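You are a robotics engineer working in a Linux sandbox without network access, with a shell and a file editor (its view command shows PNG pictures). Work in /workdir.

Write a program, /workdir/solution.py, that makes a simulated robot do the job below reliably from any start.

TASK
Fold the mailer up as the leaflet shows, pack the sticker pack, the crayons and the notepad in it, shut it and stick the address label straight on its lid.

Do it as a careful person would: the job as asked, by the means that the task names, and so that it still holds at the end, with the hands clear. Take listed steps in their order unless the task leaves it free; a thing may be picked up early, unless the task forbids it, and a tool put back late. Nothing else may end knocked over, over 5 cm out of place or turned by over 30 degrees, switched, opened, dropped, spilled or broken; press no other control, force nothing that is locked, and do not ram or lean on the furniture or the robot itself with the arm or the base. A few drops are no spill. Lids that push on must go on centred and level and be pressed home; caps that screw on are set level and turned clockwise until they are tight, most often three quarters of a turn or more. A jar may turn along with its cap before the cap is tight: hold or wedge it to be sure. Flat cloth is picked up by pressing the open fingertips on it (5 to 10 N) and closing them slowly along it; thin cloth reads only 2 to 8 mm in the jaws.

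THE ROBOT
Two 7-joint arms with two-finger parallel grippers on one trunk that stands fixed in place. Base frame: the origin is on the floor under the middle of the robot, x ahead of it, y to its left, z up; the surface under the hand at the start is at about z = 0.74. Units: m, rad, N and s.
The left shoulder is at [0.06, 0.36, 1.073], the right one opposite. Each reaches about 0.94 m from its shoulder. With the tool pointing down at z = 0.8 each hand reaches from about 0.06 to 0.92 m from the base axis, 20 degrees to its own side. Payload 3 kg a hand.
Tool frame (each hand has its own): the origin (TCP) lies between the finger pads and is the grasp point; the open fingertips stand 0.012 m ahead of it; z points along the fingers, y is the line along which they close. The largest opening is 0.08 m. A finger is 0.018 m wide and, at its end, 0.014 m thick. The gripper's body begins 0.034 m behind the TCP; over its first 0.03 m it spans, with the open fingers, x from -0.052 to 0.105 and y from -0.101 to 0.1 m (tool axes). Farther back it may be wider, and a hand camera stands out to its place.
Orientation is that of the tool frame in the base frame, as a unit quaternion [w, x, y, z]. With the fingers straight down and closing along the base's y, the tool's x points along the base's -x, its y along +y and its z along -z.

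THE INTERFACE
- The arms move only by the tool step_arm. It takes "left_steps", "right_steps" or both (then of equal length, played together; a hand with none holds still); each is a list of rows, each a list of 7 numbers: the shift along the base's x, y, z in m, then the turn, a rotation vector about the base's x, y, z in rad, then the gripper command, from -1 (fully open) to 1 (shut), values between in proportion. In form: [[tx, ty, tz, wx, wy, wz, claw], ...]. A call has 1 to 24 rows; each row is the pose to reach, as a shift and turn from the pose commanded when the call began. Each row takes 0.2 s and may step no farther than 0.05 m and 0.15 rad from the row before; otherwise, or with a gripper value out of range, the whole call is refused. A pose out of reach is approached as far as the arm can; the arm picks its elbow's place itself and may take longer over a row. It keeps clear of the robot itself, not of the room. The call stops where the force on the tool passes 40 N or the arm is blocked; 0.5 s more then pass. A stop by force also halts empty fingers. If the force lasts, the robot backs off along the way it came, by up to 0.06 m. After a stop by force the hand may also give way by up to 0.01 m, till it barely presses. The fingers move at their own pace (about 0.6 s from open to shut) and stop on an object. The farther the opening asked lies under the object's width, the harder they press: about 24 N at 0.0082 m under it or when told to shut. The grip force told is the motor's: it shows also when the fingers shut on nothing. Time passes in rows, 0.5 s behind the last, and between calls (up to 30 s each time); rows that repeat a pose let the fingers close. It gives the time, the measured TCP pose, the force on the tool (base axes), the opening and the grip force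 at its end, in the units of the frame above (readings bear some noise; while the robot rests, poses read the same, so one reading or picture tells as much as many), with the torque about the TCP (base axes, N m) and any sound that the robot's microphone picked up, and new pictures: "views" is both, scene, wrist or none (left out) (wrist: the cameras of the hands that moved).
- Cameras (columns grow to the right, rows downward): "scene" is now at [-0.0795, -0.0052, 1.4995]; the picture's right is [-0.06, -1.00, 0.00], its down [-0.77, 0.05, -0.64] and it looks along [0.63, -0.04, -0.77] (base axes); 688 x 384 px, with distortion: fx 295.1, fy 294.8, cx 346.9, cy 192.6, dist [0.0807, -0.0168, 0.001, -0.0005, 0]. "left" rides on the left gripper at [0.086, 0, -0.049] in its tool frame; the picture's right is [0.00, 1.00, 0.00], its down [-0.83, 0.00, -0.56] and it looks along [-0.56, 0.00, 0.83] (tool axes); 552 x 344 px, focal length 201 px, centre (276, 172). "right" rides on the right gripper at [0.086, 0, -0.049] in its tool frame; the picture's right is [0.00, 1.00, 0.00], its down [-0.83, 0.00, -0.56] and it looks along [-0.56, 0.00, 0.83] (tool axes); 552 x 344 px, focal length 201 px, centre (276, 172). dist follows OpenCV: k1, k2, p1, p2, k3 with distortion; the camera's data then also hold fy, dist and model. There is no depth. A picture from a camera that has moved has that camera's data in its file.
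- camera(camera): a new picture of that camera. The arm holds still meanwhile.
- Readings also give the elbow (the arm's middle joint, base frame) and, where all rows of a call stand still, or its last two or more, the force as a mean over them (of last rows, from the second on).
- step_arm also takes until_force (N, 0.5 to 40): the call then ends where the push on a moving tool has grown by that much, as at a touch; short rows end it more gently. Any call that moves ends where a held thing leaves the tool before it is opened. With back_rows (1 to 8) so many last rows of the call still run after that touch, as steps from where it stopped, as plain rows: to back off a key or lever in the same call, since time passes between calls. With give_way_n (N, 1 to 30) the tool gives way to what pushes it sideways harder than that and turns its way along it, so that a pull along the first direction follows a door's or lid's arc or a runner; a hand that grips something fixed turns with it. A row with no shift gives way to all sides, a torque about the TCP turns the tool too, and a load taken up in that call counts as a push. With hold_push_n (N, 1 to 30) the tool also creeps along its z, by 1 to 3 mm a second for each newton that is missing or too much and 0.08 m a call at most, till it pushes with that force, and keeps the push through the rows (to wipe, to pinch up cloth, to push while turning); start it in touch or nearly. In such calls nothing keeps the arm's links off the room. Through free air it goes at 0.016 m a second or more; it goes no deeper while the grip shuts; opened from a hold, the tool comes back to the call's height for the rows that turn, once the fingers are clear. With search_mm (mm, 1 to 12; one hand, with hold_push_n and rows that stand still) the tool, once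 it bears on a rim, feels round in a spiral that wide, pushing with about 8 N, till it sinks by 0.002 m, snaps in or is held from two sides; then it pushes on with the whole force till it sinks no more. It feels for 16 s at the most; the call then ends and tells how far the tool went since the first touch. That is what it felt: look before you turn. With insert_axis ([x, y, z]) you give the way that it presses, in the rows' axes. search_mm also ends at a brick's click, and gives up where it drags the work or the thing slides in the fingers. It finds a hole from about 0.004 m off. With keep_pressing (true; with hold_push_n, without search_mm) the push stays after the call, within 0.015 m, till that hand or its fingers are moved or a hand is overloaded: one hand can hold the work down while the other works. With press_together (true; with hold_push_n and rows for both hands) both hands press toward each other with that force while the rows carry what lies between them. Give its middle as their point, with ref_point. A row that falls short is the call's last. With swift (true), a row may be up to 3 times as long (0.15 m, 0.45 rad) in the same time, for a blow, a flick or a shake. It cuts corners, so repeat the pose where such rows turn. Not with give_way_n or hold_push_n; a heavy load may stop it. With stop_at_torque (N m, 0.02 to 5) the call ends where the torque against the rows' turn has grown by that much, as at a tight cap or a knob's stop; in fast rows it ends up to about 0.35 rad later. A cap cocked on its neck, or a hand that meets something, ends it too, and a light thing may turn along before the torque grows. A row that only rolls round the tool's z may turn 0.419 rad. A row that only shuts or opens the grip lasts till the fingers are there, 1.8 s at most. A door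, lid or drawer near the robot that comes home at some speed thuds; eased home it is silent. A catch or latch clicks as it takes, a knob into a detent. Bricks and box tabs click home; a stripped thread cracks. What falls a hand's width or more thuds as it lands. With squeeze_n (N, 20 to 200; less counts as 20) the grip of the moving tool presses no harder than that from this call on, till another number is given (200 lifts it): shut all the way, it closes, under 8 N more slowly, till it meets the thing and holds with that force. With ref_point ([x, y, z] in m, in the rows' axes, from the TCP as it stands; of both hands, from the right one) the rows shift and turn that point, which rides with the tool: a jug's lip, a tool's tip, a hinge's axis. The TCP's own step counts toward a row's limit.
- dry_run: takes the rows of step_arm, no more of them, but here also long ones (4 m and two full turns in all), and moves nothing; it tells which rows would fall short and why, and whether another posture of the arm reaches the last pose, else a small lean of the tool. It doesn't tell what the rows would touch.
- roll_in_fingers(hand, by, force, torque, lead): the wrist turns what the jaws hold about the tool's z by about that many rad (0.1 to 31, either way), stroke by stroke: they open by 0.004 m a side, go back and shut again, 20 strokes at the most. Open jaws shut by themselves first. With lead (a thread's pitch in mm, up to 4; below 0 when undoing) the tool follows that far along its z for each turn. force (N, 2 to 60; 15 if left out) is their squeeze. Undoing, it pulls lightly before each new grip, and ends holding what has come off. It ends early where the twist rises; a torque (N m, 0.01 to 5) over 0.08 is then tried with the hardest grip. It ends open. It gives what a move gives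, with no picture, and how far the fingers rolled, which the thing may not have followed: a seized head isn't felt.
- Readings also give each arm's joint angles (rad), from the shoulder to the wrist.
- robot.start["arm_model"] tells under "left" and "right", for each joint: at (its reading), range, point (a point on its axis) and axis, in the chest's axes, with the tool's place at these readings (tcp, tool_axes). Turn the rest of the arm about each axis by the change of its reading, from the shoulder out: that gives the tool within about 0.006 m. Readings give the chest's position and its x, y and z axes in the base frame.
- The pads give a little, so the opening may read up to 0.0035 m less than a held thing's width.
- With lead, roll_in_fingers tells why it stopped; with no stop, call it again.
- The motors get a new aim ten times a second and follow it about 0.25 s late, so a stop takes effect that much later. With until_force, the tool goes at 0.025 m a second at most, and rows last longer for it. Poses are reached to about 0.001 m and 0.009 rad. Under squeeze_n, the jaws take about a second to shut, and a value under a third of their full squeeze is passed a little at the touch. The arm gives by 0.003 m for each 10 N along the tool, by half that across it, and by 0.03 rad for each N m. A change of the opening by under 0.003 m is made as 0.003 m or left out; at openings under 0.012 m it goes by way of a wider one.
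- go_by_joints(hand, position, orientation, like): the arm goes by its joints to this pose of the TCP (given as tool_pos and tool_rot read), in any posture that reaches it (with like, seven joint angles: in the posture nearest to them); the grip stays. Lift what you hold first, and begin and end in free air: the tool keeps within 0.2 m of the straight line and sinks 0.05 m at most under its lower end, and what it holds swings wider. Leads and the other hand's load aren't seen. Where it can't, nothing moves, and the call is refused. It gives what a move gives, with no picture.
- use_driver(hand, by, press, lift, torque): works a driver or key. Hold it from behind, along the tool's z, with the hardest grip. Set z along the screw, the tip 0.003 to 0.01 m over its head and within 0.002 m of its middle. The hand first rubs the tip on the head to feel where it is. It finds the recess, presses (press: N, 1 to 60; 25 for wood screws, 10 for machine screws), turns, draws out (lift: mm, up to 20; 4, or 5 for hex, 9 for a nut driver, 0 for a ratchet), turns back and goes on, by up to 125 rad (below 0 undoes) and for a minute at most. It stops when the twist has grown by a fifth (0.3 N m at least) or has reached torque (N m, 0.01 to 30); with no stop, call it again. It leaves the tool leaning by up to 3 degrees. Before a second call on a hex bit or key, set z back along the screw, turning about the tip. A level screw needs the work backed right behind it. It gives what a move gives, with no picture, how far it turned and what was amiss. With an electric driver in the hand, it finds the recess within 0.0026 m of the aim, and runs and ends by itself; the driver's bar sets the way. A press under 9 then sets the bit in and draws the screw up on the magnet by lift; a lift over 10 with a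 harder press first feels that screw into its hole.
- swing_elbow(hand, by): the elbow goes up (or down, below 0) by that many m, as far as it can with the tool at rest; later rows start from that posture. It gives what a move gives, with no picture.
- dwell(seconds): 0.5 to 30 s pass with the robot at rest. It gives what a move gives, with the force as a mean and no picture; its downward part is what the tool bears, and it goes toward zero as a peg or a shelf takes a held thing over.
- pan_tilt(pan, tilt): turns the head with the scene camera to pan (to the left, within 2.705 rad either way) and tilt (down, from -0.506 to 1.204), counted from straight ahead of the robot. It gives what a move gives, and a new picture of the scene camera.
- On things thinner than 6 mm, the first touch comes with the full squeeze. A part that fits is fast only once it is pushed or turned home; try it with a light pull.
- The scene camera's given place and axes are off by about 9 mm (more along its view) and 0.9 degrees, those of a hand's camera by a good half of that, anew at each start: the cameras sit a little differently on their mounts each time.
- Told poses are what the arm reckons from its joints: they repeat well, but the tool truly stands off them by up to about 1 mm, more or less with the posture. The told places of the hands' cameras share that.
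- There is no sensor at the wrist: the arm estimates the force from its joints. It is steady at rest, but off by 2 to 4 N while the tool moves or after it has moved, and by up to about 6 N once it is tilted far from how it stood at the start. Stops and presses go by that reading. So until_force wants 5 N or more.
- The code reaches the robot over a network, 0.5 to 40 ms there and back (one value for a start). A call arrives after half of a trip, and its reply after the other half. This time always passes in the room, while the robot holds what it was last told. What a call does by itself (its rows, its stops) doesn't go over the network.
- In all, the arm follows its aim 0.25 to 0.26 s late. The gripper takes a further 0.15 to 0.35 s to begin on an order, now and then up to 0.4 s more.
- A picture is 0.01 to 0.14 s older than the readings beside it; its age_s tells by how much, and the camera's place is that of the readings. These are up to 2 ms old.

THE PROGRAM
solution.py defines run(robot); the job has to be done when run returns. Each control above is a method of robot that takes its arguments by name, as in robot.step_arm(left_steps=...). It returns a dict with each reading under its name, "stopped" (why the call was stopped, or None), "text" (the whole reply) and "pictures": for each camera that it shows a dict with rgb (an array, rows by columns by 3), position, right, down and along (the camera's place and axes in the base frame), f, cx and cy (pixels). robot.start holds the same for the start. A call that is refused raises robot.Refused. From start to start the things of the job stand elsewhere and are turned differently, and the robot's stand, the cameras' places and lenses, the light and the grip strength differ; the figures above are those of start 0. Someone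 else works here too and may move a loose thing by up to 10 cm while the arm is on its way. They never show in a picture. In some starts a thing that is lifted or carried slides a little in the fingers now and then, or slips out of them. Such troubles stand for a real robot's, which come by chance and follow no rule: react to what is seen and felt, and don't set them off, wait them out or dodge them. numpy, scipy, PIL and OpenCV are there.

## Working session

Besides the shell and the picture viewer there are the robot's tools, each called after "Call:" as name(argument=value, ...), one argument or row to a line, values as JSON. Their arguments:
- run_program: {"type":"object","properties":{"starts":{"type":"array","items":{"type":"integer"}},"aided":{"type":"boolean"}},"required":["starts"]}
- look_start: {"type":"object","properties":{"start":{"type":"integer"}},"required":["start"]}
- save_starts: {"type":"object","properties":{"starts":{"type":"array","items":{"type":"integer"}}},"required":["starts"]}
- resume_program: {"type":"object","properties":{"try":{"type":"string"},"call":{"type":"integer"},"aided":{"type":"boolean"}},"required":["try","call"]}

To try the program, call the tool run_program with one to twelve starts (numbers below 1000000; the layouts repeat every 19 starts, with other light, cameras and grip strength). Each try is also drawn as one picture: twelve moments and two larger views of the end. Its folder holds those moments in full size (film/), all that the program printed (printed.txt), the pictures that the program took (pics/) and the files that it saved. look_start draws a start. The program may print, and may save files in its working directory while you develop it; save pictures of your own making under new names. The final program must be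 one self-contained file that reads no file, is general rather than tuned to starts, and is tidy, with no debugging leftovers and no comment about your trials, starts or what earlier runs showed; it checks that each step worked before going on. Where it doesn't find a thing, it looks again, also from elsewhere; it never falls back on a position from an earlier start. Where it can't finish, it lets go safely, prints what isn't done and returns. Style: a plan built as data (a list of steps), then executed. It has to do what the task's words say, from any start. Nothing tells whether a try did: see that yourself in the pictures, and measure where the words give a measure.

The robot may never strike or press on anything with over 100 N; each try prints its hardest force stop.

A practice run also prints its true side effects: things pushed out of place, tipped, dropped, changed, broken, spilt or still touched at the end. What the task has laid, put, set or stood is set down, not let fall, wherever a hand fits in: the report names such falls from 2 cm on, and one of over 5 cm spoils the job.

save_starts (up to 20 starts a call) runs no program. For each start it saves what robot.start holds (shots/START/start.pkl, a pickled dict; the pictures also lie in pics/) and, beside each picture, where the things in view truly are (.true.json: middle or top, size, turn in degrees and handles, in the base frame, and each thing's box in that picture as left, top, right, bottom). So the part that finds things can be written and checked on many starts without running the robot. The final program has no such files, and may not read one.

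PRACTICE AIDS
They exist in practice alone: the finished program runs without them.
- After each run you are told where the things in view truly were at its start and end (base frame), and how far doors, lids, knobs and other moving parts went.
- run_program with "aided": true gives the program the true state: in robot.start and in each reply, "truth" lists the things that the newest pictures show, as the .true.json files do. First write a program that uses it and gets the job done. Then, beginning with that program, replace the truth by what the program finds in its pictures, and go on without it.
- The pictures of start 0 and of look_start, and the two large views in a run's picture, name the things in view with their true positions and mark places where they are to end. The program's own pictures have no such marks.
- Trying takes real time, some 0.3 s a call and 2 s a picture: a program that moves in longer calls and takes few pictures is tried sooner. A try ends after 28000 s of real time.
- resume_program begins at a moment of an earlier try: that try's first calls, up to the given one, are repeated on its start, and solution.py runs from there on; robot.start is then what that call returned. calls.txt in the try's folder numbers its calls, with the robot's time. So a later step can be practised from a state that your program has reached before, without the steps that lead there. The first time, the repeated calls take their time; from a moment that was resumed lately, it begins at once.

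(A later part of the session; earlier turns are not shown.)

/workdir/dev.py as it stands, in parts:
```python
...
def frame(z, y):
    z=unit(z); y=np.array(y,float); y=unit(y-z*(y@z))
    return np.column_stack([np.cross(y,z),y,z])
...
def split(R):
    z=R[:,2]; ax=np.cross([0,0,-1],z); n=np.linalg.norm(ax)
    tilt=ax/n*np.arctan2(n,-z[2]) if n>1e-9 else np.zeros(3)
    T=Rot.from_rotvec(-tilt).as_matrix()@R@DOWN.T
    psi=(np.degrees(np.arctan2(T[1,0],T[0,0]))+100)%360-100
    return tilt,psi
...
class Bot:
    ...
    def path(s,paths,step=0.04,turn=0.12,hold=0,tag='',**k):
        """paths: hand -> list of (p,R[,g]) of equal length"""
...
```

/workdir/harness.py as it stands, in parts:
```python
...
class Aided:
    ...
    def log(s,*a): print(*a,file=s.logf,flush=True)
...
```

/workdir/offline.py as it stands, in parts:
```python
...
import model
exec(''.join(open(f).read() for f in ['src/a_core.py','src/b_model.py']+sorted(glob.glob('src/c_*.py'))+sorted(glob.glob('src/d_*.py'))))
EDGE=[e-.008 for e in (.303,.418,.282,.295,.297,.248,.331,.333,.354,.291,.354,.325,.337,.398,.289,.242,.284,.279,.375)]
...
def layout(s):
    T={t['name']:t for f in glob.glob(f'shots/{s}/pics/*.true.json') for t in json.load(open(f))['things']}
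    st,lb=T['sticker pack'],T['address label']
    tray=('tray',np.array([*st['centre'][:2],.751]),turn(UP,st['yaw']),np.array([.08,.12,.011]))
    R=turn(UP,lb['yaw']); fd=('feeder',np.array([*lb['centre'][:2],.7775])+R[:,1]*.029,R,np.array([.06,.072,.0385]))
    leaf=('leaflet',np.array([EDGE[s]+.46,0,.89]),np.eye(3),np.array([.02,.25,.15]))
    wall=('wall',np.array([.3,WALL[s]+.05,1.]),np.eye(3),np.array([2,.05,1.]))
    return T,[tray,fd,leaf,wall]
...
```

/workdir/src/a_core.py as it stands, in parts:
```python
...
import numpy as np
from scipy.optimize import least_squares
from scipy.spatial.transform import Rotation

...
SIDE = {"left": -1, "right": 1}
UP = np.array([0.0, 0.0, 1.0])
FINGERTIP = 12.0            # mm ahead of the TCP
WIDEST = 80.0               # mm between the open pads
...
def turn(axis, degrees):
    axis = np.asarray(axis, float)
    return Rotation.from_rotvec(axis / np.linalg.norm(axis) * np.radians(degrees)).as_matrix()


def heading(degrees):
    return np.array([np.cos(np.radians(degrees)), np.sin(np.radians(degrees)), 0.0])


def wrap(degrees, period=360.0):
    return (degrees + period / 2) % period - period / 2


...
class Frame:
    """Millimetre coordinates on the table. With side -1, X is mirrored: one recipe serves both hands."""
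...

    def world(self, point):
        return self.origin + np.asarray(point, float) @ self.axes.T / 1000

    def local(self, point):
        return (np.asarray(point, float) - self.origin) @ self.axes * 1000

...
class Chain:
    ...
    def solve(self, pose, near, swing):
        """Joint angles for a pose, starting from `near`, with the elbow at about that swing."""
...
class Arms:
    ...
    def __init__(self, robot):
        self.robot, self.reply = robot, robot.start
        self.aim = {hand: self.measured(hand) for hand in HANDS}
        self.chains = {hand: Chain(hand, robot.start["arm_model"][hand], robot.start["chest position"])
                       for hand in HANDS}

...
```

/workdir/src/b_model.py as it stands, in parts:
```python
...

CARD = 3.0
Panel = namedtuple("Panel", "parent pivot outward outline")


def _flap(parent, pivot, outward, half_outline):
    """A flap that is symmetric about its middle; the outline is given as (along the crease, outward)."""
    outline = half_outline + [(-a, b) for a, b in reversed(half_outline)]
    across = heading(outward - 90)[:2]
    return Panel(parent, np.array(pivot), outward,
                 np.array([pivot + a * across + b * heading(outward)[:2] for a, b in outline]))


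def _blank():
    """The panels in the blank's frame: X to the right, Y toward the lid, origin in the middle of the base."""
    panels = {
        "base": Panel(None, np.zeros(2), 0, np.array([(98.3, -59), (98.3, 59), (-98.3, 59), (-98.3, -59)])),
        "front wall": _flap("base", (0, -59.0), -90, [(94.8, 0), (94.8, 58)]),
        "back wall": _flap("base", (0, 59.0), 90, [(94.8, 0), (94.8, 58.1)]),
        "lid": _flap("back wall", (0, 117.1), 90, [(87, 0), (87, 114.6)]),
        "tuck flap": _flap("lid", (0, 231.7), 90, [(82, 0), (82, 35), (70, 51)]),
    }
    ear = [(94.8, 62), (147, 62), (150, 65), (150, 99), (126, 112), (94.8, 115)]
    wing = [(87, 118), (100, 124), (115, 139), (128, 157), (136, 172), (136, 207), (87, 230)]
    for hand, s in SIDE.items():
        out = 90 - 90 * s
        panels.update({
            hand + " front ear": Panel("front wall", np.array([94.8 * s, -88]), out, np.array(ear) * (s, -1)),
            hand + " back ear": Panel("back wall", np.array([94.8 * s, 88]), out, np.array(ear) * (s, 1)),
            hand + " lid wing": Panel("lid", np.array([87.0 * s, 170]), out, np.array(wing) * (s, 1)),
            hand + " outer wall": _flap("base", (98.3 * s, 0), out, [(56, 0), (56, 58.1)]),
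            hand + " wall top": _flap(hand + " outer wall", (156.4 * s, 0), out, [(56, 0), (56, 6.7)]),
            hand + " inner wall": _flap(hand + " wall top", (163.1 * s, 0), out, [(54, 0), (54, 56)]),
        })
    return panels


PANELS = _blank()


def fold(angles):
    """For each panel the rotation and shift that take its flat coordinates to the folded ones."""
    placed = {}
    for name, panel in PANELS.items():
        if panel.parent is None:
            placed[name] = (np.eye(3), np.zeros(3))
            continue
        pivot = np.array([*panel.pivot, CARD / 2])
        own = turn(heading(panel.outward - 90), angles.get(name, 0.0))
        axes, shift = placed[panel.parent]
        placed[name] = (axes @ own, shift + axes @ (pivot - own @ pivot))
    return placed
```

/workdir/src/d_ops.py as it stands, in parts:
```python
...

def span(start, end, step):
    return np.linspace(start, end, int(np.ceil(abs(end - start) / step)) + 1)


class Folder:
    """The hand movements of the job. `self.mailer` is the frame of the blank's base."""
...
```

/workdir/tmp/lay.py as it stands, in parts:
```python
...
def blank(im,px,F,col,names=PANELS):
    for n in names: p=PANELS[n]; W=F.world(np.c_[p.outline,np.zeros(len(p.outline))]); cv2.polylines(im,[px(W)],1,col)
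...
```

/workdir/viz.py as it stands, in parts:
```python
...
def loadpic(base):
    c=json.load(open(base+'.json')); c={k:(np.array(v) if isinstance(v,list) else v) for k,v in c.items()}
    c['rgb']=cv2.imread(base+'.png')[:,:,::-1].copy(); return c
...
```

View /workdir/tmp/a.png

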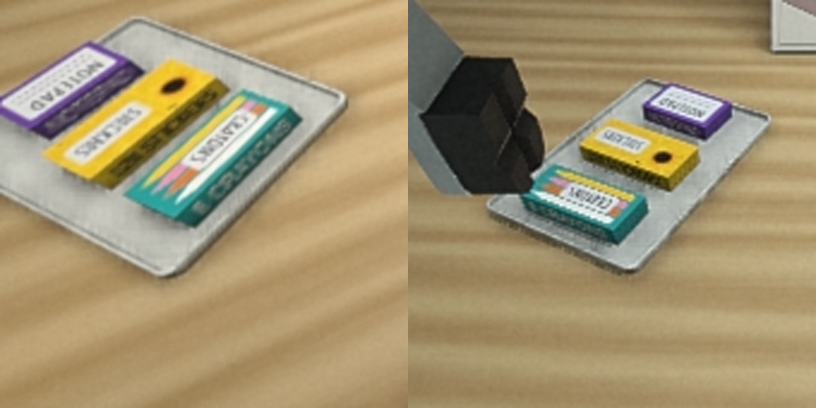

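```bash
cd /workdir; python3 - <<'E'
import re
s=open('src/a_core.py').read()
s=s.replace('''    axis = np.asarray(axis, float)
    return Rotation.from_rotvec(axis / np.linalg.norm(axis) * np.radians(degrees)).as_matrix()
''','''    return cv2.Rodrigues(np.asarray(axis, float) / np.linalg.norm(axis) * np.radians(degrees))[0]
''')
s=s.replace('''FINGERTIP = 12.0''','''TABLE = 0.74                # m above the floor
FINGERTIP = 12.0''')
s=s.replace('''    def world(self, point):''','''    def moved(self, dx, dy, degrees=0.0):
        """The frame shifted by so many mm along the base's x and y, and turned."""
        return Frame(self.origin + (dx / 1000, dy / 1000, 0), self.yaw + degrees, self.side)

    def world(self, point):''')
open('src/a_core.py','w').write(s)
E
cat > src/c_eyes.py <<'E'


# ---------------------------------------------------------------- seeing

WOOD = np.array([200.0, 177.0, 128.0])      # the table top in white light
MOUNT_SPREAD = np.array([5.0, 5.0, 5.0, 0.5, 0.5, 0.5])     # mm and degrees that a camera may sit off


class View:
    """A white-balanced picture and its camera. `mount` corrects the camera's told place and axes."""

    def __init__(self, camera, picture, mount):
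        self.camera = camera
        self.told_place = np.array(picture["position"], float)
        self.told_axes = Rotation.from_matrix(np.transpose([picture[k] for k in ("right", "down", "along")])).as_matrix()
        self.focal = np.array([picture["f"], picture.get("fy", picture["f"])])
        self.centre = np.array([picture["cx"], picture["cy"]])
        self.lens = np.array(picture.get("dist", np.zeros(5)), float)
        self.remount(mount)
        rgb = np.asarray(picture["rgb"], np.float32)
        self.size = np.array(rgb.shape[1::-1])
        colours = cv2.blur(rgb, (5, 5))[::3, ::3].reshape(-1, 3)
        yellowness = colours[:, 1] - colours[:, 2]
        self.rgb = rgb * (WOOD / np.median(colours[yellowness >= np.percentile(yellowness, 88)], axis=0)).astype(np.float32)
        self.red, self.green, self.blue = cv2.split(cv2.GaussianBlur(self.rgb, (0, 0), 0.8))
        self.light = (self.red + self.green + self.blue) / 3 + 10
        self.magenta = 0.68 * self.red + 0.32 * self.blue - self.green      # zero on wood and on all greys
        self.pink = np.float32((self.magenta > 0.1 * self.light) & (self.red > self.blue * 0.92)
                               & (0.35 * self.red + 0.65 * self.blue - self.green > 0.045 * self.light))

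    def remount(self, mount):
        self.place = self.told_place + self.told_axes @ mount[:3] / 1000
        self.axes = self.told_axes @ cv2.Rodrigues(np.radians(mount[3:]))[0]

    def _distort(self, flat):
        k1, k2, p1, p2, k3 = self.lens
        x, y = flat[..., 0], flat[..., 1]
        r = np.minimum(x * x + y * y, 2.5)
        bulge = 1 + r * (k1 + r * (k2 + r * k3))
        return np.stack([x * bulge + 2 * p1 * x * y + p2 * (r + 2 * x * x), y * bulge + 2 * p2 * x * y + p1 * (r + 2 * y * y)], -1)

    def project(self, points):
        seen = (points - self.place) @ self.axes
        return self.centre + self.focal * self._distort(seen[..., :2] / np.maximum(seen[..., 2:], 1e-4))

    def rays(self, pixels):
        flat = goal = (pixels - self.centre) / self.focal
        for _ in range(6 if self.lens.any() else 0):
            flat = flat + goal - self._distort(flat)
        return np.concatenate([flat, np.ones_like(flat[..., :1])], -1) @ self.axes.T

    def at_height(self, pixels, z):
        rays = self.rays(np.asarray(pixels, float))
        return self.place + rays * (z - self.place[2]) / np.minimum(rays[..., 2:], -1e-3)

    def shows(self, pixels, margin=0):
        return ((pixels >= margin) & (pixels <= self.size - 1 - margin)).all(-1)

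    @staticmethod
    def sample(image, pixels):
        return map_coordinates(image, [pixels[..., 1], pixels[..., 0]], order=1, prefilter=False)


def panels_met(view, frame, placed, pixels):
    """For each pixel, the number of the nearest panel that its ray meets, or -1."""
    eye, rays = frame.local(view.place), view.rays(pixels) @ frame.axes
    nearest, met = np.full(len(rays), np.inf), np.full(len(rays), -1)
    for number, (name, (axes, shift)) in enumerate(placed.items()):
        start, along = (eye - shift) @ axes, rays @ axes
        way = (CARD * (start[2] > CARD / 2) - start[2]) / (along[:, 2] + 1e-12)
        normals, limits = PANELS[name].bounds
        inside = ((start[:2] + way[:, None] * along[:, :2]) @ normals.T <= limits).all(1) & (way > 0) & (way < nearest)
        nearest[inside], met[inside] = way[inside], number
    return met


def place_points(frame, placed, numbers, points):
    """Where points of the flat blank lie in the room, each on the panel with its number."""
    axes, shifts = (np.array(part) for part in zip(*placed.values()))
    return frame.world(np.einsum("nij,nj->ni", axes[numbers], points) + shifts[numbers])


class Outline:
    """The points of the mailer's rim that stand against the background in a view, and where the view has them."""

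    def __init__(self, view, frame, bends, reach):
        self.view, placed = view, fold(bends)
        eye = frame.local(view.place)
        faces = np.array([CARD * ((eye - shift) @ axes[:, 2] > CARD / 2) for axes, shift in placed.values()])
        numbers, points = RIM.numbers, np.column_stack([RIM.points, faces[RIM.numbers]])
        pixels, ahead, beyond = (view.project(place_points(frame, placed, numbers, points + np.pad(step, ((0, 0), (0, 1)))))
                                 for step in (0 * RIM.outward, RIM.outward[:, ::-1] * (1, -1), RIM.outward))
        normals = (ahead - pixels)[:, ::-1] * (1, -1)
        normals /= np.linalg.norm(normals, axis=1, keepdims=True) + 1e-9
        normals *= np.sign(((beyond - pixels) * normals).sum(1, keepdims=True))
        keep = view.shows(pixels, reach + 3)
        for offset, on_card in ((-2.0, True), (1.5, False), (4.0, False)):
            keep &= (panels_met(view, frame, placed, pixels + offset * normals) >= 0) == on_card
        self.numbers, self.points, self.normals = numbers[keep], points[keep], normals[keep]
        self.offsets = self._edge_offsets(pixels[keep], reach)
        self.found = np.isfinite(self.offsets)
        self.goals = pixels[keep] + np.nan_to_num(self.offsets)[:, None] * self.normals

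    def _edge_offsets(self, pixels, reach):
        """How far along its normal each point finds the end of the pink; nan where it finds none."""
        view, steps = self.view, np.arange(-reach, reach + 0.1, 0.5)
        def along(image, offset):
            return view.sample(image, pixels[:, None] + (steps + offset)[None, :, None] * self.normals[:, None])
        drop = along(view.magenta, -1) - along(view.magenta, 1)
        edge = (along(view.pink, -2) > 0.5) & (along(view.pink, 2.5) < 0.5) & (drop > 3)
        best = np.clip(np.argmax(drop * edge / (1 + (steps / reach) ** 2), axis=1), 1, len(steps) - 2)
        before, peak, after = (drop[np.arange(len(pixels)), best + k] for k in (-1, 0, 1))
        offsets = steps[best] + 0.25 * np.clip((after - before) / np.maximum(2 * peak - before - after, 1e-3), -2, 2)
        return np.where(edge.any(1), offsets, np.nan)

    def misses(self, frame, placed):
        pixels = self.view.project(place_points(frame, placed, self.numbers, self.points))
        return ((pixels - self.goals) * self.normals).sum(1)[self.found]


def fit_mailer(views, frame, bends, free=(), mounts=None, reaches=(10, 6, 3, 2)):
    """Fits the mailer's place, the `free` bends and, if given, the cameras' `mounts` to its outline in the views.

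    Gives the frame, the bends and the share of the outline that then lies where it should.
    """
    cameras = sorted(mounts or ())
    def state(values):
        for k, camera in enumerate(cameras):
            mounts[camera] = values[3 + len(free):][6 * k:6 * k + 6] * MOUNT_SPREAD
        for view in views if cameras else ():
            view.remount(mounts[view.camera])
        return frame.moved(*values[:3]), {**bends, **{n: bends.get(n, 0) + v for n, v in zip(free, values[3:])}}
    def misses(values):
        moved, bent = state(values)
        placed = fold(bent)
        return np.concatenate([*(outline.misses(moved, placed) for outline in outlines), values * stiffness])
    stiffness = np.array([0.01] * 3 + [0.1] * len(free) + [1.0] * 6 * len(cameras))
    values = np.zeros(len(stiffness))
    for reach in reaches:
        outlines = [Outline(view, *state(values), reach) for view in views]
        miss = misses(values)
        slopes = np.transpose([(misses(values + 0.01 * unit) - miss) / 0.01 for unit in np.eye(len(values))])
        step = np.zeros(len(values))
        for _ in range(6):
            weights = 1 / (1 + ((miss + slopes @ step) / (0.25 * reach)) ** 2)
            weights[-len(values):] = 1
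            step = -np.linalg.solve(slopes.T * weights @ slopes, slopes.T * weights @ miss)
        values = values + step
    hits = np.sum(np.abs(misses(values)[:-len(values)]) < 1.2)
    return (*state(values), hits / max(60, sum(len(outline.found) for outline in outlines)))


def search_mailer(views, near, bends, shift, angle):
    """The frame, up to `shift` mm and `angle` degrees from `near`, at which most of the mailer falls on pink."""
    points = place_points(Frame((0, 0, 0), 0), fold(bends), *SPOTS)
    for shifts, angles in ((span(-shift, shift, 20), span(-angle, angle, 10)), (span(-18, 18, 6), span(-9, 9, 3))):
        offsets = np.array([(dx, dy, 0) for dx in shifts for dy in shifts])
        scores = np.zeros((len(angles), len(offsets)))
        for k, degrees in enumerate(angles):
            spots = near.moved(0, 0, degrees).world(1000 * points) + offsets[:, None] / 1000
            for view in views:
                pixels = view.project(spots)
                scores[k] += np.where(view.shows(pixels), view.sample(view.pink, pixels), 0.6).sum(1)
        k, j = np.unravel_index(scores.argmax(), scores.shape)
        near = near.moved(*offsets[j, :2], angles[k])
    return near


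def gauge_bend(views, frame, bends, name, angles):
    """Of the angles for one crease, that at which the panels best match the shades of the views."""
    placings = [fold({**bends, name: angle}) for angle in angles]
    carried = np.flatnonzero([name in lineage(panel) for panel in PANELS])
    rim = np.isin(RIM.numbers, carried)
    costs = np.zeros(len(angles))
    for view in views:
        swept = view.project(np.vstack([place_points(frame, placed, RIM.numbers[rim], np.pad(RIM.points[rim], ((0, 0), (0, 1))))
                                        for placed in placings]))
        low, high = np.clip([swept.min(0) - 4, swept.max(0) + 4], 0, view.size - 1)
        stride = max(1.0, np.sqrt(np.prod(high - low) / 2500))
        pixels = np.mgrid[low[0]:high[0]:stride, low[1]:high[1]:stride].reshape(2, -1).T
        pink, shade = view.sample(view.pink, pixels) > 0.5, np.log(view.sample(view.light, pixels))
        for k, placed in enumerate(placings):
            met = panels_met(view, frame, placed, pixels)
            on = pink & (met >= 0)
            means = np.bincount(met[on], shade[on], len(PANELS)) / np.maximum(np.bincount(met[on], minlength=len(PANELS)), 1)
            costs[k] += np.sum(pink != (met >= 0)) + np.minimum(((shade[on] - means[met[on]]) / 0.4) ** 2, 1).sum()
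    return angles[costs.argmin()]


def find_table_edge(views, y):
    """The x of the table's front edge near that y, from cameras that stand over the table."""
    xs, ys = np.arange(0.15, 0.55, 0.0005), np.linspace(y - 0.3, y + 0.3, 121)
    found = []
    for view in views:
        pixels = view.project(np.stack(np.broadcast_arrays(xs[:, None], ys, TABLE), -1))
        wood = view.sample(view.green - view.blue, pixels) + 0.3 * view.sample(view.green, pixels)
        usable = view.shows(pixels, 2) & (view.sample(cv2.dilate(view.pink, np.ones((7, 7))), pixels) == 0)
        both = usable[12:] & usable[:-12]
        rise = np.sum((wood[12:] - wood[:-12]) * both, 1) / np.maximum(both.sum(1), 25)
        rise[xs[6:-6] > view.place[0] - 0.01] = 0
        if rise.max() > 25:
            near = (np.abs(np.arange(len(rise)) - rise.argmax()) < 20) & (rise > rise.max() / 2)
            found.append(np.average(xs[6:-6][near], weights=rise[near]))
    return found
E
python3 - <<'E'
s=open('/workdir/src/b_model.py').read()
s=s[:s.index('CARD = 3.0')]+'''CARD = 3.0
Rim = namedtuple("Rim", "numbers points outward")


class Panel:
    """A convex piece of the blank. It hangs on its parent by a crease through `pivot` and points `outward`."""

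    def __init__(self, parent, pivot, outward, outline):
        self.parent, self.pivot, self.outward = parent, np.array(pivot, float), outward
        self.outline = cv2.convexHull(np.float32(outline))[:, 0].astype(float)
        self.sides = np.roll(self.outline, -1, axis=0) - self.outline
        normals = self.sides[:, ::-1] * (1, -1) / np.linalg.norm(self.sides, axis=1, keepdims=True)
        self.bounds = normals, (normals * self.outline).sum(1)


def _flap(parent, pivot, outward, half_outline):
    """A flap that is symmetric about its middle; the outline is given as (along the crease, outward)."""
    across, out = heading(outward - 90)[:2], heading(outward)[:2]
    return Panel(parent, pivot, outward, [pivot + s * a * across + b * out for a, b in half_outline for s in (1, -1)])


def _blank():
    """The panels in the blank's frame: X to the right, Y toward the lid, origin in the middle of the base."""
    panels = {
        "base": _flap(None, (0, -59.0), 90, [(98.3, 0), (98.3, 118)]),
        "front wall": _flap("base", (0, -59.0), -90, [(94.8, 0), (94.8, 58)]),
        "back wall": _flap("base", (0, 59.0), 90, [(94.8, 0), (94.8, 58.1)]),
        "lid": _flap("back wall", (0, 117.1), 90, [(87, 0), (87, 114.6)]),
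        "tuck flap": _flap("lid", (0, 231.7), 90, [(82, 0), (82, 35), (70, 51)]),
    }
    ear = np.array([(94.8, 62), (147, 62), (150, 65), (150, 99), (126, 112), (94.8, 115)])
    wing = np.array([(87, 118), (100, 124), (115, 139), (128, 157), (136, 172), (136, 207), (87, 230)])
    for hand, s in SIDE.items():
        out = 90 - 90 * s
        panels.update({
            hand + " front ear": Panel("front wall", (94.8 * s, -88), out, ear * (s, -1)),
            hand + " back ear": Panel("back wall", (94.8 * s, 88), out, ear * (s, 1)),
            hand + " lid wing": Panel("lid", (87.0 * s, 170), out, wing * (s, 1)),
            hand + " outer wall": _flap("base", (98.3 * s, 0), out, [(56, 0), (56, 58.1)]),
            hand + " wall top": _flap(hand + " outer wall", (156.4 * s, 0), out, [(56, 0), (56, 6.7)]),
            hand + " inner wall": _flap(hand + " wall top", (163.1 * s, 0), out, [(54, 0), (54, 56)]),
        })
    return panels


def _rim():
    """Points every few mm along the sides of all panels."""
    rows = [(number, corner + side * (k + 0.5) / count, normal)
            for number, panel in enumerate(PANELS.values())
            for corner, side, normal in zip(panel.outline, panel.sides, panel.bounds[0])
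            for count in [int(np.linalg.norm(side) / 7)] for k in range(count)]
    return Rim(*map(np.array, zip(*rows)))


PANELS = _blank()
RIM = _rim()
SPOTS = RIM.numbers[::4], np.column_stack([RIM.points - 5 * RIM.outward, np.full(len(RIM.points), CARD / 2)])[::4]


def lineage(name):
    """A panel and all those that it hangs on."""
    return [name] + lineage(PANELS[name].parent) if name else []


'''+s[s.index('def fold(angles)'):]
open('/workdir/src/b_model.py','w').write(s)
s=open('/workdir/src/a_core.py').read()
s=s.replace("from scipy.optimize import least_squares\n","from scipy.ndimage import map_coordinates\nfrom scipy.optimize import least_squares\n")
s=s.replace('''def wrap(degrees''','''def span(start, end, step):
    return np.linspace(start, end, int(np.ceil(abs(end - start) / step)) + 1)


def wrap(degrees''')
open('/workdir/src/a_core.py','w').write(s)
s=open('/workdir/src/d_ops.py').read()
s=s.replace('''def span(start, end, step):
    return np.linspace(start, end, int(np.ceil(abs(end - start) / step)) + 1)


''','')
open('/workdir/src/d_ops.py','w').write(s)
E
cat > vt.py <<'E'
exec(open('offline.py').read())
import time,os,viz
def views_of(run,first=1,last=9999,mounts=None):
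    out=[]
    for f in sorted(glob.glob(f'runs/{run}*/pics/*.png' if '/' not in run else run+'/pics/*.png')):
        n,c=os.path.basename(f)[:-4].split('_')
        if first<=int(n)<=last: v=View(c,viz.loadpic(f[:-4]),(mounts or {}).get(c,np.zeros(6))); v.n=int(n); out.append(v)
    return out
def draw(views,frame,bends,cols=4,scale=1,out='tmp/a.png',extra=None):
    ims=[]
    for v in views:
        S=3; im=cv2.resize(np.clip(v.rgb,0,255).astype(np.uint8)[:,:,::-1],None,fx=S,fy=S,interpolation=cv2.INTER_CUBIC)
        P=lambda p:tuple(int(x) for x in np.clip((p+.5)*S-.5,-9999,9999))
        if frame:
            o=Outline(v,frame,bends,3); px=v.project(place_points(frame,fold(bends),o.numbers,o.points))
            for p,d in zip(px,o.offsets): cv2.circle(im,P(p),2,(0,160,0) if abs(d)<1.2 else (255,0,0),-1)
        for p in (v.project(np.array(extra)) if extra is not None else ()): cv2.circle(im,P(p),3,(0,0,255),-1)
        if v.camera=='scene':
            c=np.array(P(v.project(frame.world((0,60,60)) if frame else np.array([.5,0,.74])))); c=np.clip(c-(414,258),0,None); im=im[c[1]:c[1]+516,c[0]:c[0]+828]
        else: im=im[::-1,::-1]
        ims.append(cv2.resize(im,(int(552*scale),int(344*scale)),interpolation=cv2.INTER_AREA))
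    while len(ims)%cols: ims.append(np.zeros_like(ims[0]))
    cv2.imwrite(out,np.vstack([np.hstack(ims[i:i+cols]) for i in range(0,len(ims),cols)]))
E
cat > tmp/t2.py <<'E'
exec(open('vt.py').read())
for s in (0,1,3,4,5,15):
    T,_=layout(s); m=T['mailer']; V=views_of(f'runs/051_start{s}')
    t0=time.process_time()
    F=search_mailer(V[:1],Frame((.5,-.08,.74),-90),{},200,180); t1=time.process_time()
    F0=F; M={c:np.zeros(6) for c in('scene','left','right')}
    F,B,share=fit_mailer(V,F,{},mounts=M,reaches=(14,10,6,3,2,2)); t2=time.process_time()
    e=lambda F:f"{np.round(1000*(F.origin-m['centre'])[:2],1)} {wrap(F.yaw-m['yaw']):.1f}"
    print(s,'search',e(F0),'fit',e(F),f'share {share:.2f} t {t1-t0:.1f} {t2-t1:.1f}','edge',np.round(1000*(np.array(find_table_edge(V[1:],F.origin[1]))-EDGE[s]),1),EDGE[s])
    print('    ',*[f'{c} {np.round(M[c],1)}' for c in M])
    print('    single',*[e(fit_mailer([v],F.moved(3,3,1),{})[0]) for v in V])
    if s==3: draw(V,F,{},cols=3,scale=1)
E
python3 tmp/t2.py
```

```text
0 search [21. 15.] -3.0 fit [0.3 0.6] -0.3 share 0.79 t 0.3 0.3 edge [-6.7 -6.2 -3.9 -3.  -3.8 -0.9] 0.295
     scene [ 4.   2.4  6.4 -0.6  0.6 -0.6] left [ 1.2 -3.5 15.6 -0.2  0.3  0.1] right [-4.   5.3  0.7  0.7  0.1 -0.6]
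    single [0.3 0.7] -0.4 [1.3 1.5] -0.2 [0.3 0.9] -0.3 [-0.3  0.5] -0.2 [0.9 1.4] -0.3 [-0.3 -1.8] -0.2 [0.5 0.3] -0.3
1 search [-29.   1.] 1.0 fit [-1.2 -0.1] 0.3 share 0.82 t 0.4 0.4 edge [29.5 30.4 30.2] 0.41
     scene [ 1.1 -7.6  8.1  0.5  0.1 -0.3] left [-2.   5.3  6.1  0.1  0.1 -0.1] right [-4.2  2.2 -0.1  0.1  0.4 -0.4]
    single [-1.4  0. ] 0.2 [-1.5  1. ] 0.3 [-1.6 -0.1] 0.3 [-1.4  0.1] 0.3 [0.1 0.5] 0.4 [-1.4 -0.2] 0.3 [-1.2 -0.4] 0.3
3 search [-2.  6.] 1.0 fit [-0.6  1. ] -0.2 share 0.86 t 0.4 0.4 edge [-93.8  54.2  51.3] 0.287
     scene [ 0.7 -2.7  1.  -0.1  0.2 -0.1] left [-0.5 -1.2 -3.9  0.4 -0.4 -0.3] right [-1.7 -2.8 -4.  -0.2  0.5  0.3]
    single [-0.7  1. ] -0.2 [-0.5  2. ] -0.2 [-0.4  0.4] -0.3 [-0.1  1. ] -0.2 [-0.7  1. ] -0.2 [-1.   1.8] -0.2 [-2.6 -0.1] -0.2
4 search [11. 14.] 0.0 fit [-0.1  0.2] -0.4 share 0.86 t 0.4 0.4 edge [0.1 3.1 2.2 2.5 3. ] 0.289
     scene [ 3.6 -1.3  8.5 -0.6  0.7  0.4] left [ 2.8  6.  -0.   0.1  0.2  0.7] right [2.6 1.8 4.9 0.5 0.4 0.1]
    single [-0.3  0.1] -0.3 [-0.3  0.6] -0.4 [-0.2 -0.3] -0.4 [ 1. -0.] -0.4 [-0.3  0.2] -0.4 [-0.   0.8] -0.6 [-0.5  0.2] -0.3
5 search [ 4. 10.] -1.0 fit [0.3 0.7] 0.2 share 0.87 t 0.4 0.4 edge [ 1.8  1.3 -1.3 -1.1] 0.24
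     scene [ 1.7  2.1 -1.2 -0.2  0.4  0. ] left [ 0.   1.3 -1.8  0.6 -0.7  0.3] right [ 0.7 -1.8 -4.7 -0.2 -0.5  0.4]
    single [0.3 0.7] 0.2 [-0.   1.4] 0.2 [0.4 0.2] 0.2 [1.  0.5] 0.1 [0.3 0.6] 0.3 [0.1 1.1] 0.2 [0.  0.5] 0.2
15 search [ 4. -2.] -1.0 fit [ 0.5 -0.4] -0.1 share 0.86 t 0.4 0.3 edge [7.3 7.3 6.7 5.6] 0.23399999999999999
     scene [ 1.4 -2.5 11.8 -0.4 -0.  -0. ] left [-0.5 -4.4 11.7  0.2 -0.7 -0.7] right [-1.8  4.2 -1.7 -0.3  0.1  0.5]
    single [ 0.4 -0.4] -0.1 [0.2 0.1] -0.1 [ 0.4 -0.2] -0.2 [ 0.  -2.3] -0.1 [0.5 0. ] -0.2 [ 0.9 -0.7] -0.1 [0.8 0.4] -0.3
```

View /workdir/tmp/a.png

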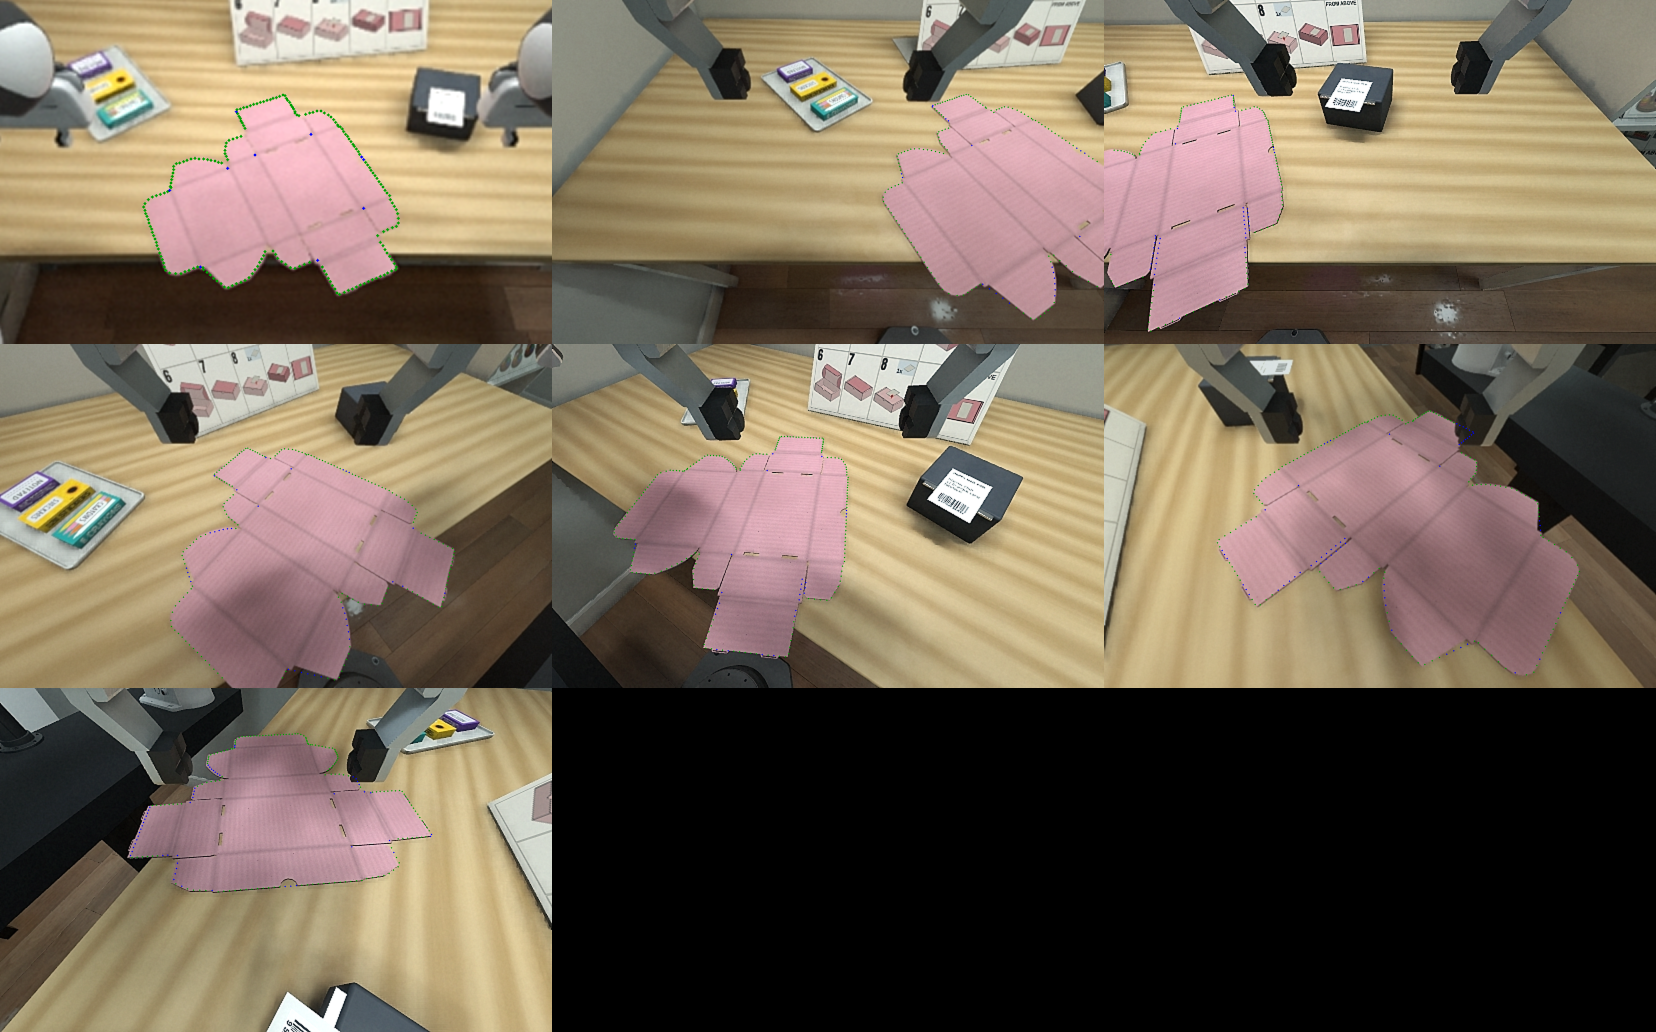

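```bash
cd /workdir; cat > tmp/t2.py <<'E'
exec(open('vt.py').read())
acc=0;wsum=0; res=.5
xs=np.arange(0,235,res); ys=np.arange(295,-128,-res); X,Y=np.meshgrid(xs,ys)
for s in (0,1,3,4,5,15):
    V=views_of(f'runs/051_start{s}')
    F=search_mailer(V[:1],Frame((.5,-.08,.74),-90),{},200,180); M={c:np.zeros(6) for c in('scene','left','right')}
    F,B,share=fit_mailer(V,F,{},mounts=M,reaches=(14,10,6,3,2,2))
    for v in V[3:]:
        for g in (1,-1):
            P=F.world(np.stack([g*X,Y,0*X+3],-1)); px=v.project(P); d=np.linalg.norm(P-v.place,axis=-1); cs=(v.place[2]-.743)/d
            w=v.shows(px,3)*(cs/d)**6; raw=(v.rgb@np.float32([.68,-1,.32]))/(v.rgb.mean(2)+10)
            lum=v.rgb.mean(2)/200
            acc=acc+w[...,None]*np.stack([v.sample(raw,px),v.sample(lum,px)],-1); wsum=wsum+w
A=acc/wsum[...,None]; np.save('tmp/mean.npy',A)
im=np.clip(A[...,0]/.2,0,1)*255; im=np.dstack([im,im,im]).astype(np.uint8); im2=np.dstack([np.clip(A[...,1]*300-80,0,255)]*3).astype(np.uint8)
im=cv2.resize(np.hstack([im,im2]),None,fx=1.6,fy=1.6)
for p in PANELS.values(): cv2.polylines(im,[np.int32(np.c_[p.outline[:,0],295-p.outline[:,1]]*3.2*16)],True,(0,0,255),1,cv2.LINE_AA,4)
cv2.imwrite('tmp/a.png',im)
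from skimage import measure
E
python3 tmp/t2.py 2>&1 | tail -1; python3 - <<'E'
import numpy as np,cv2
A=np.load('/workdir/tmp/mean.npy')[...,0]; m=(A>.088).astype(np.uint8)
c=max(cv2.findContours(m,cv2.RETR_EXTERNAL,cv2.CHAIN_APPROX_NONE)[0],key=len)
p=cv2.approxPolyDP(c,1.2,True)[:,0]; print([(x*.5,295-y*.5) for x,y in p.tolist()])
E
```

```text
ModuleNotFoundError: No module named 'skimage'
[(0.0, 283.0), (0.0, -106.5), (6.0, -108.5), (9.0, -111.5), (10.5, -115.0), (13.5, -117.5), (15.5, -118.0), (21.5, -117.0), (28.0, -117.5), (30.0, -118.5), (33.0, -117.0), (34.0, -118.0), (39.5, -117.0), (63.5, -117.0), (64.5, -118.0), (67.5, -117.0), (92.0, -117.0), (100.0, -114.5), (120.5, -113.5), (125.0, -112.5), (141.0, -104.0), (149.0, -98.5), (150.0, -94.5), (150.0, -70.0), (149.5, -66.0), (148.0, -63.5), (149.0, -61.0), (155.0, -60.0), (160.0, -56.0), (215.5, -53.5), (218.0, -52.0), (218.5, -45.5), (221.5, -37.5), (221.5, -23.5), (218.5, -17.5), (218.5, 18.5), (221.0, 22.5), (221.0, 40.0), (218.5, 43.5), (218.0, 52.5), (211.5, 54.0), (159.5, 56.5), (155.5, 60.5), (148.0, 61.5), (147.0, 62.5), (150.0, 68.0), (149.5, 98.5), (145.0, 102.0), (125.5, 112.5), (98.5, 115.0), (93.5, 119.0), (105.5, 126.0), (117.5, 137.5), (128.5, 153.0), (136.0, 167.0), (136.0, 206.5), (133.0, 208.5), (92.0, 223.0), (89.0, 225.0), (88.5, 230.0), (87.5, 231.5), (84.5, 232.5), (83.0, 235.0), (82.5, 264.5), (81.5, 268.0), (77.0, 275.5), (69.5, 281.0), (61.0, 283.0), (34.5, 283.0), (33.5, 284.0), (31.0, 284.0), (29.5, 283.0)]
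```

View /workdir/tmp/a.png

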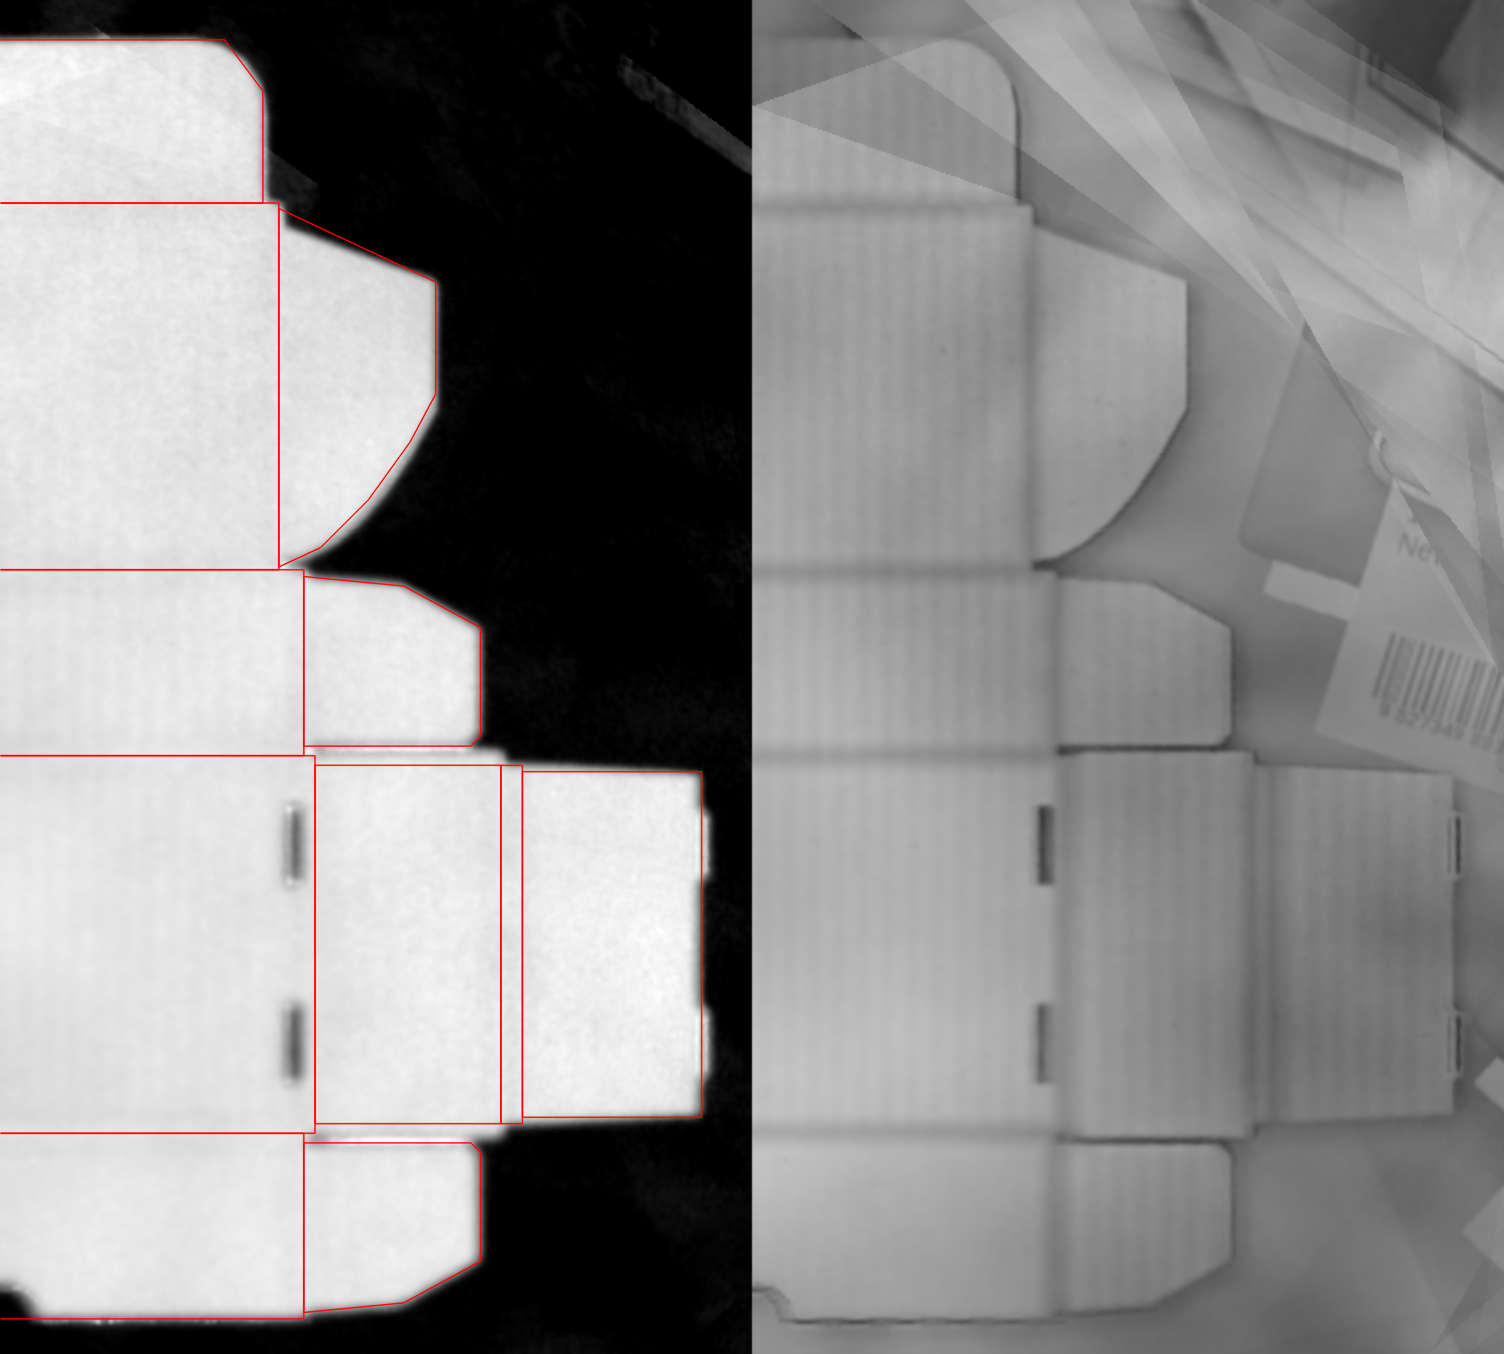

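```bash
cd /workdir; python3 - <<'E'
s=open('src/b_model.py').read()
s=s.replace("[(87, 0), (87, 114.6)]","[(88, 0), (88, 114.6)]").replace("[(82, 0), (82, 35), (70, 51)]","[(83, 0), (83, 33), (77.5, 43.5), (70, 49), (61, 51.3)]")
s=s.replace("[(87, 118), (100, 124), (115, 139), (128, 157), (136, 172), (136, 207), (87, 230)]","[(87, 117.5), (94, 119), (105.5, 126), (117.5, 137.5), (128.5, 153), (136, 167.5), (136, 207.5), (87, 225)]")
s=s.replace("[(56, 0), (56, 58.1)]","[(60, 0), (60, 58.1)]").replace("[(54, 0), (54, 56)]","[(56, 0), (53.2, 55.6)]").replace("(126, 112), (94.8, 115)","(125.5, 112.7), (94.8, 115)").replace("(94.8, 62), (147, 62), (150, 65)","(94.8, 61.7), (146, 61.7), (150, 66)")
open('src/b_model.py','w').write(s)
E
cat > tmp/t2.py <<'E'
exec(open('vt.py').read())
import pickle
MM={}
for s in (0,1,3,4,5,15):
    T,_=layout(s); m=T['mailer']; V=views_of(f'runs/051_start{s}')
    F=search_mailer(V[:1],Frame((.5,-.08,.74),-90),{},200,180)
    F0=F; M={c:np.zeros(6) for c in('scene','left','right')}
    F,B,share=fit_mailer(V,F,{},mounts=M,reaches=(14,10,6,3,2,2)); MM[s]=M
    e=lambda F:f"{np.round(1000*(F.origin-m['centre'])[:2],1)} {wrap(F.yaw-m['yaw']):.1f}"
    print(s,'fit',e(F),f'share {share:.2f}','edge',np.round(1000*(np.array(find_table_edge(V[1:],F.origin[1]))),1),*[f'{c} {np.round(M[c],1)}' for c in M])
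    print('    single',*[e(fit_mailer([v],F.moved(3,3,1),{})[0]) for v in V])
    for c in ('left','right'):
        o=[]
        for k in (.97,.985,1,1.015,1.03):
            W=[v for v in views_of(f'runs/051_start{s}') if v.camera==c]
            for v in W: v.focal=v.focal*k
            M2={c:np.zeros(6)}; F2,_,sh=fit_mailer(W,F,{},mounts=M2,reaches=(14,10,6,3,2,2))
            r=np.concatenate([Outline(v,F2,{},2).misses(F2,fold({})) for v in W]); o.append(f'{k}: {np.sqrt(np.mean(np.minimum(r*r,1))):.2f} z{M2[c][2]:.0f}')
        print('      ',c,*o)
pickle.dump(MM,open('tmp/mounts.pkl','wb'))
E
python3 tmp/t2.py
```

```text
0 fit [0.2 0.4] -0.2 share 0.86 edge [287.8 288.8 290.8 291.8 291.2 294. ] scene [ 3.8  3.1  6.4 -0.6  0.6 -0.6] left [ 1.1 -3.8 15.2 -0.2  0.3  0.1] right [-3.9  5.7  0.5  0.8  0.  -0.6]
    single [0.2 0.5] -0.3 [0.9 1.6] -0.2 [0.3 0.8] -0.2 [-0.5  0.7] -0.2 [0.8 1.2] -0.3 [-0.1 -1.5] -0.2 [0.4 0.2] -0.3
       left 0.97: 0.44 z23 0.985: 0.38 z19 1: 0.36 z15 1.015: 0.39 z11 1.03: 0.46 z7
       right 0.97: 0.50 z9 0.985: 0.42 z4 1: 0.37 z0 1.015: 0.36 z-4 1.03: 0.41 z-8
1 fit [-1.2 -0.1] 0.3 share 0.90 edge [439.3 440.  440. ] scene [ 0.5 -8.1  7.9  0.4  0.2 -0.3] left [-2.1  5.5  5.9  0.1  0.1 -0.1] right [-3.9  1.8 -0.4  0.1  0.4 -0.3]
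    single [-1.4 -0.1] 0.2 [-1.4  1.1] 0.3 [-1.6 -0.2] 0.3 [-1.4  0.2] 0.3 [-0.1  0.4] 0.4 [-1.4 -0. ] 0.2 [-1.2 -0.9] 0.3
       left 0.97: 0.41 z14 0.985: 0.35 z10 1: 0.36 z6 1.015: 0.44 z2 1.03: 0.54 z-2
       right 0.97: 0.42 z8 0.985: 0.38 z3 1: 0.38 z-1 1.015: 0.42 z-5 1.03: 0.48 z-10
3 fit [-0.7  1.5] -0.2 share 0.94 edge [192.7 341.7 337.8] scene [ 1.8 -3.4  0.6 -0.1  0.1 -0.1] left [ 0.3 -0.6 -4.1  0.5 -0.5 -0.3] right [-1.4 -2.4 -4.  -0.2  0.4  0.4]
    single [-0.8  1.5] -0.2 [-0.4  2.2] -0.1 [-0.6  0.7] -0.3 [-0.3  1.4] -0.2 [-1.   1.5] -0.3 [-0.7  1.7] -0.2 [-3.1  0.3] -0.2
       left 0.97: 0.48 z4 0.985: 0.40 z-0 1: 0.37 z-5 1.015: 0.41 z-8 1.03: 0.49 z-12
       right 0.97: 0.42 z5 0.985: 0.38 z1 1: 0.36 z-4 1.015: 0.38 z-8 1.03: 0.42 z-12
4 fit [-0.1 -0.1] -0.4 share 0.93 edge [289.4 292.  291.  291.7 292. ] scene [ 4.5 -1.1  8.2 -0.6  0.7  0.4] left [2.6 6.1 0.  0.2 0.2 0.7] right [2.9 1.6 4.6 0.5 0.3 0.1]
    single [-0.3 -0.1] -0.3 [-0.5  0.7] -0.6 [-0.3 -0.5] -0.3 [ 1.  -0.1] -0.4 [-0.4 -0.1] -0.4 [0.2 1. ] -0.7 [-0.3 -0.1] -0.4
       left 0.97: 0.44 z9 0.985: 0.40 z4 1: 0.38 z-0 1.015: 0.41 z-5 1.03: 0.45 z-9
       right 0.97: 0.47 z13 0.985: 0.39 z9 1: 0.35 z5 1.015: 0.39 z1 1.03: 0.49 z-3
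5 fit [0.4 0.8] 0.2 share 0.94 edge [241.7 241.3 238.6 238.9] scene [ 1.4  2.2 -0.8 -0.2  0.4 -0. ] left [-0.3  0.9 -2.1  0.5 -0.7  0.3] right [ 0.7 -1.6 -4.7 -0.2 -0.5  0.4]
    single [0.5 0.8] 0.2 [0.  1.5] 0.1 [0.6 0.2] 0.2 [1.  0.7] 0.1 [0.5 0.6] 0.3 [0.1 1.4] 0.2 [0.2 0.6] 0.3
       left 0.97: 0.44 z6 0.985: 0.36 z2 1: 0.35 z-2 1.015: 0.42 z-6 1.03: 0.52 z-11
       right 0.97: 0.43 z4 0.985: 0.38 z-0 1: 0.35 z-5 1.015: 0.37 z-9 1.03: 0.41 z-14
15 fit [ 0.4 -0.2] -0.2 share 0.95 edge [241.3 241.  240.5 239.4] scene [ 0.9 -2.4 12.  -0.4 -0.  -0. ] left [-0.9 -4.6 11.8  0.2 -0.7 -0.7] right [-1.1  4.2 -1.9 -0.3  0.   0.5]
    single [ 0.3 -0.2] -0.1 [0.  0.4] -0.3 [ 0.3 -0.1] -0.2 [-0.  -2.5] -0.0 [0.4 0.1] -0.2 [ 0.6 -0.4] -0.1 [0.5 0.1] -0.2
       left 0.97: 0.45 z20 0.985: 0.40 z16 1: 0.40 z12 1.015: 0.43 z8 1.03: 0.52 z4
       right 0.97: 0.47 z7 0.985: 0.39 z2 1: 0.34 z-2 1.015: 0.35 z-6 1.03: 0.43 z-10
```

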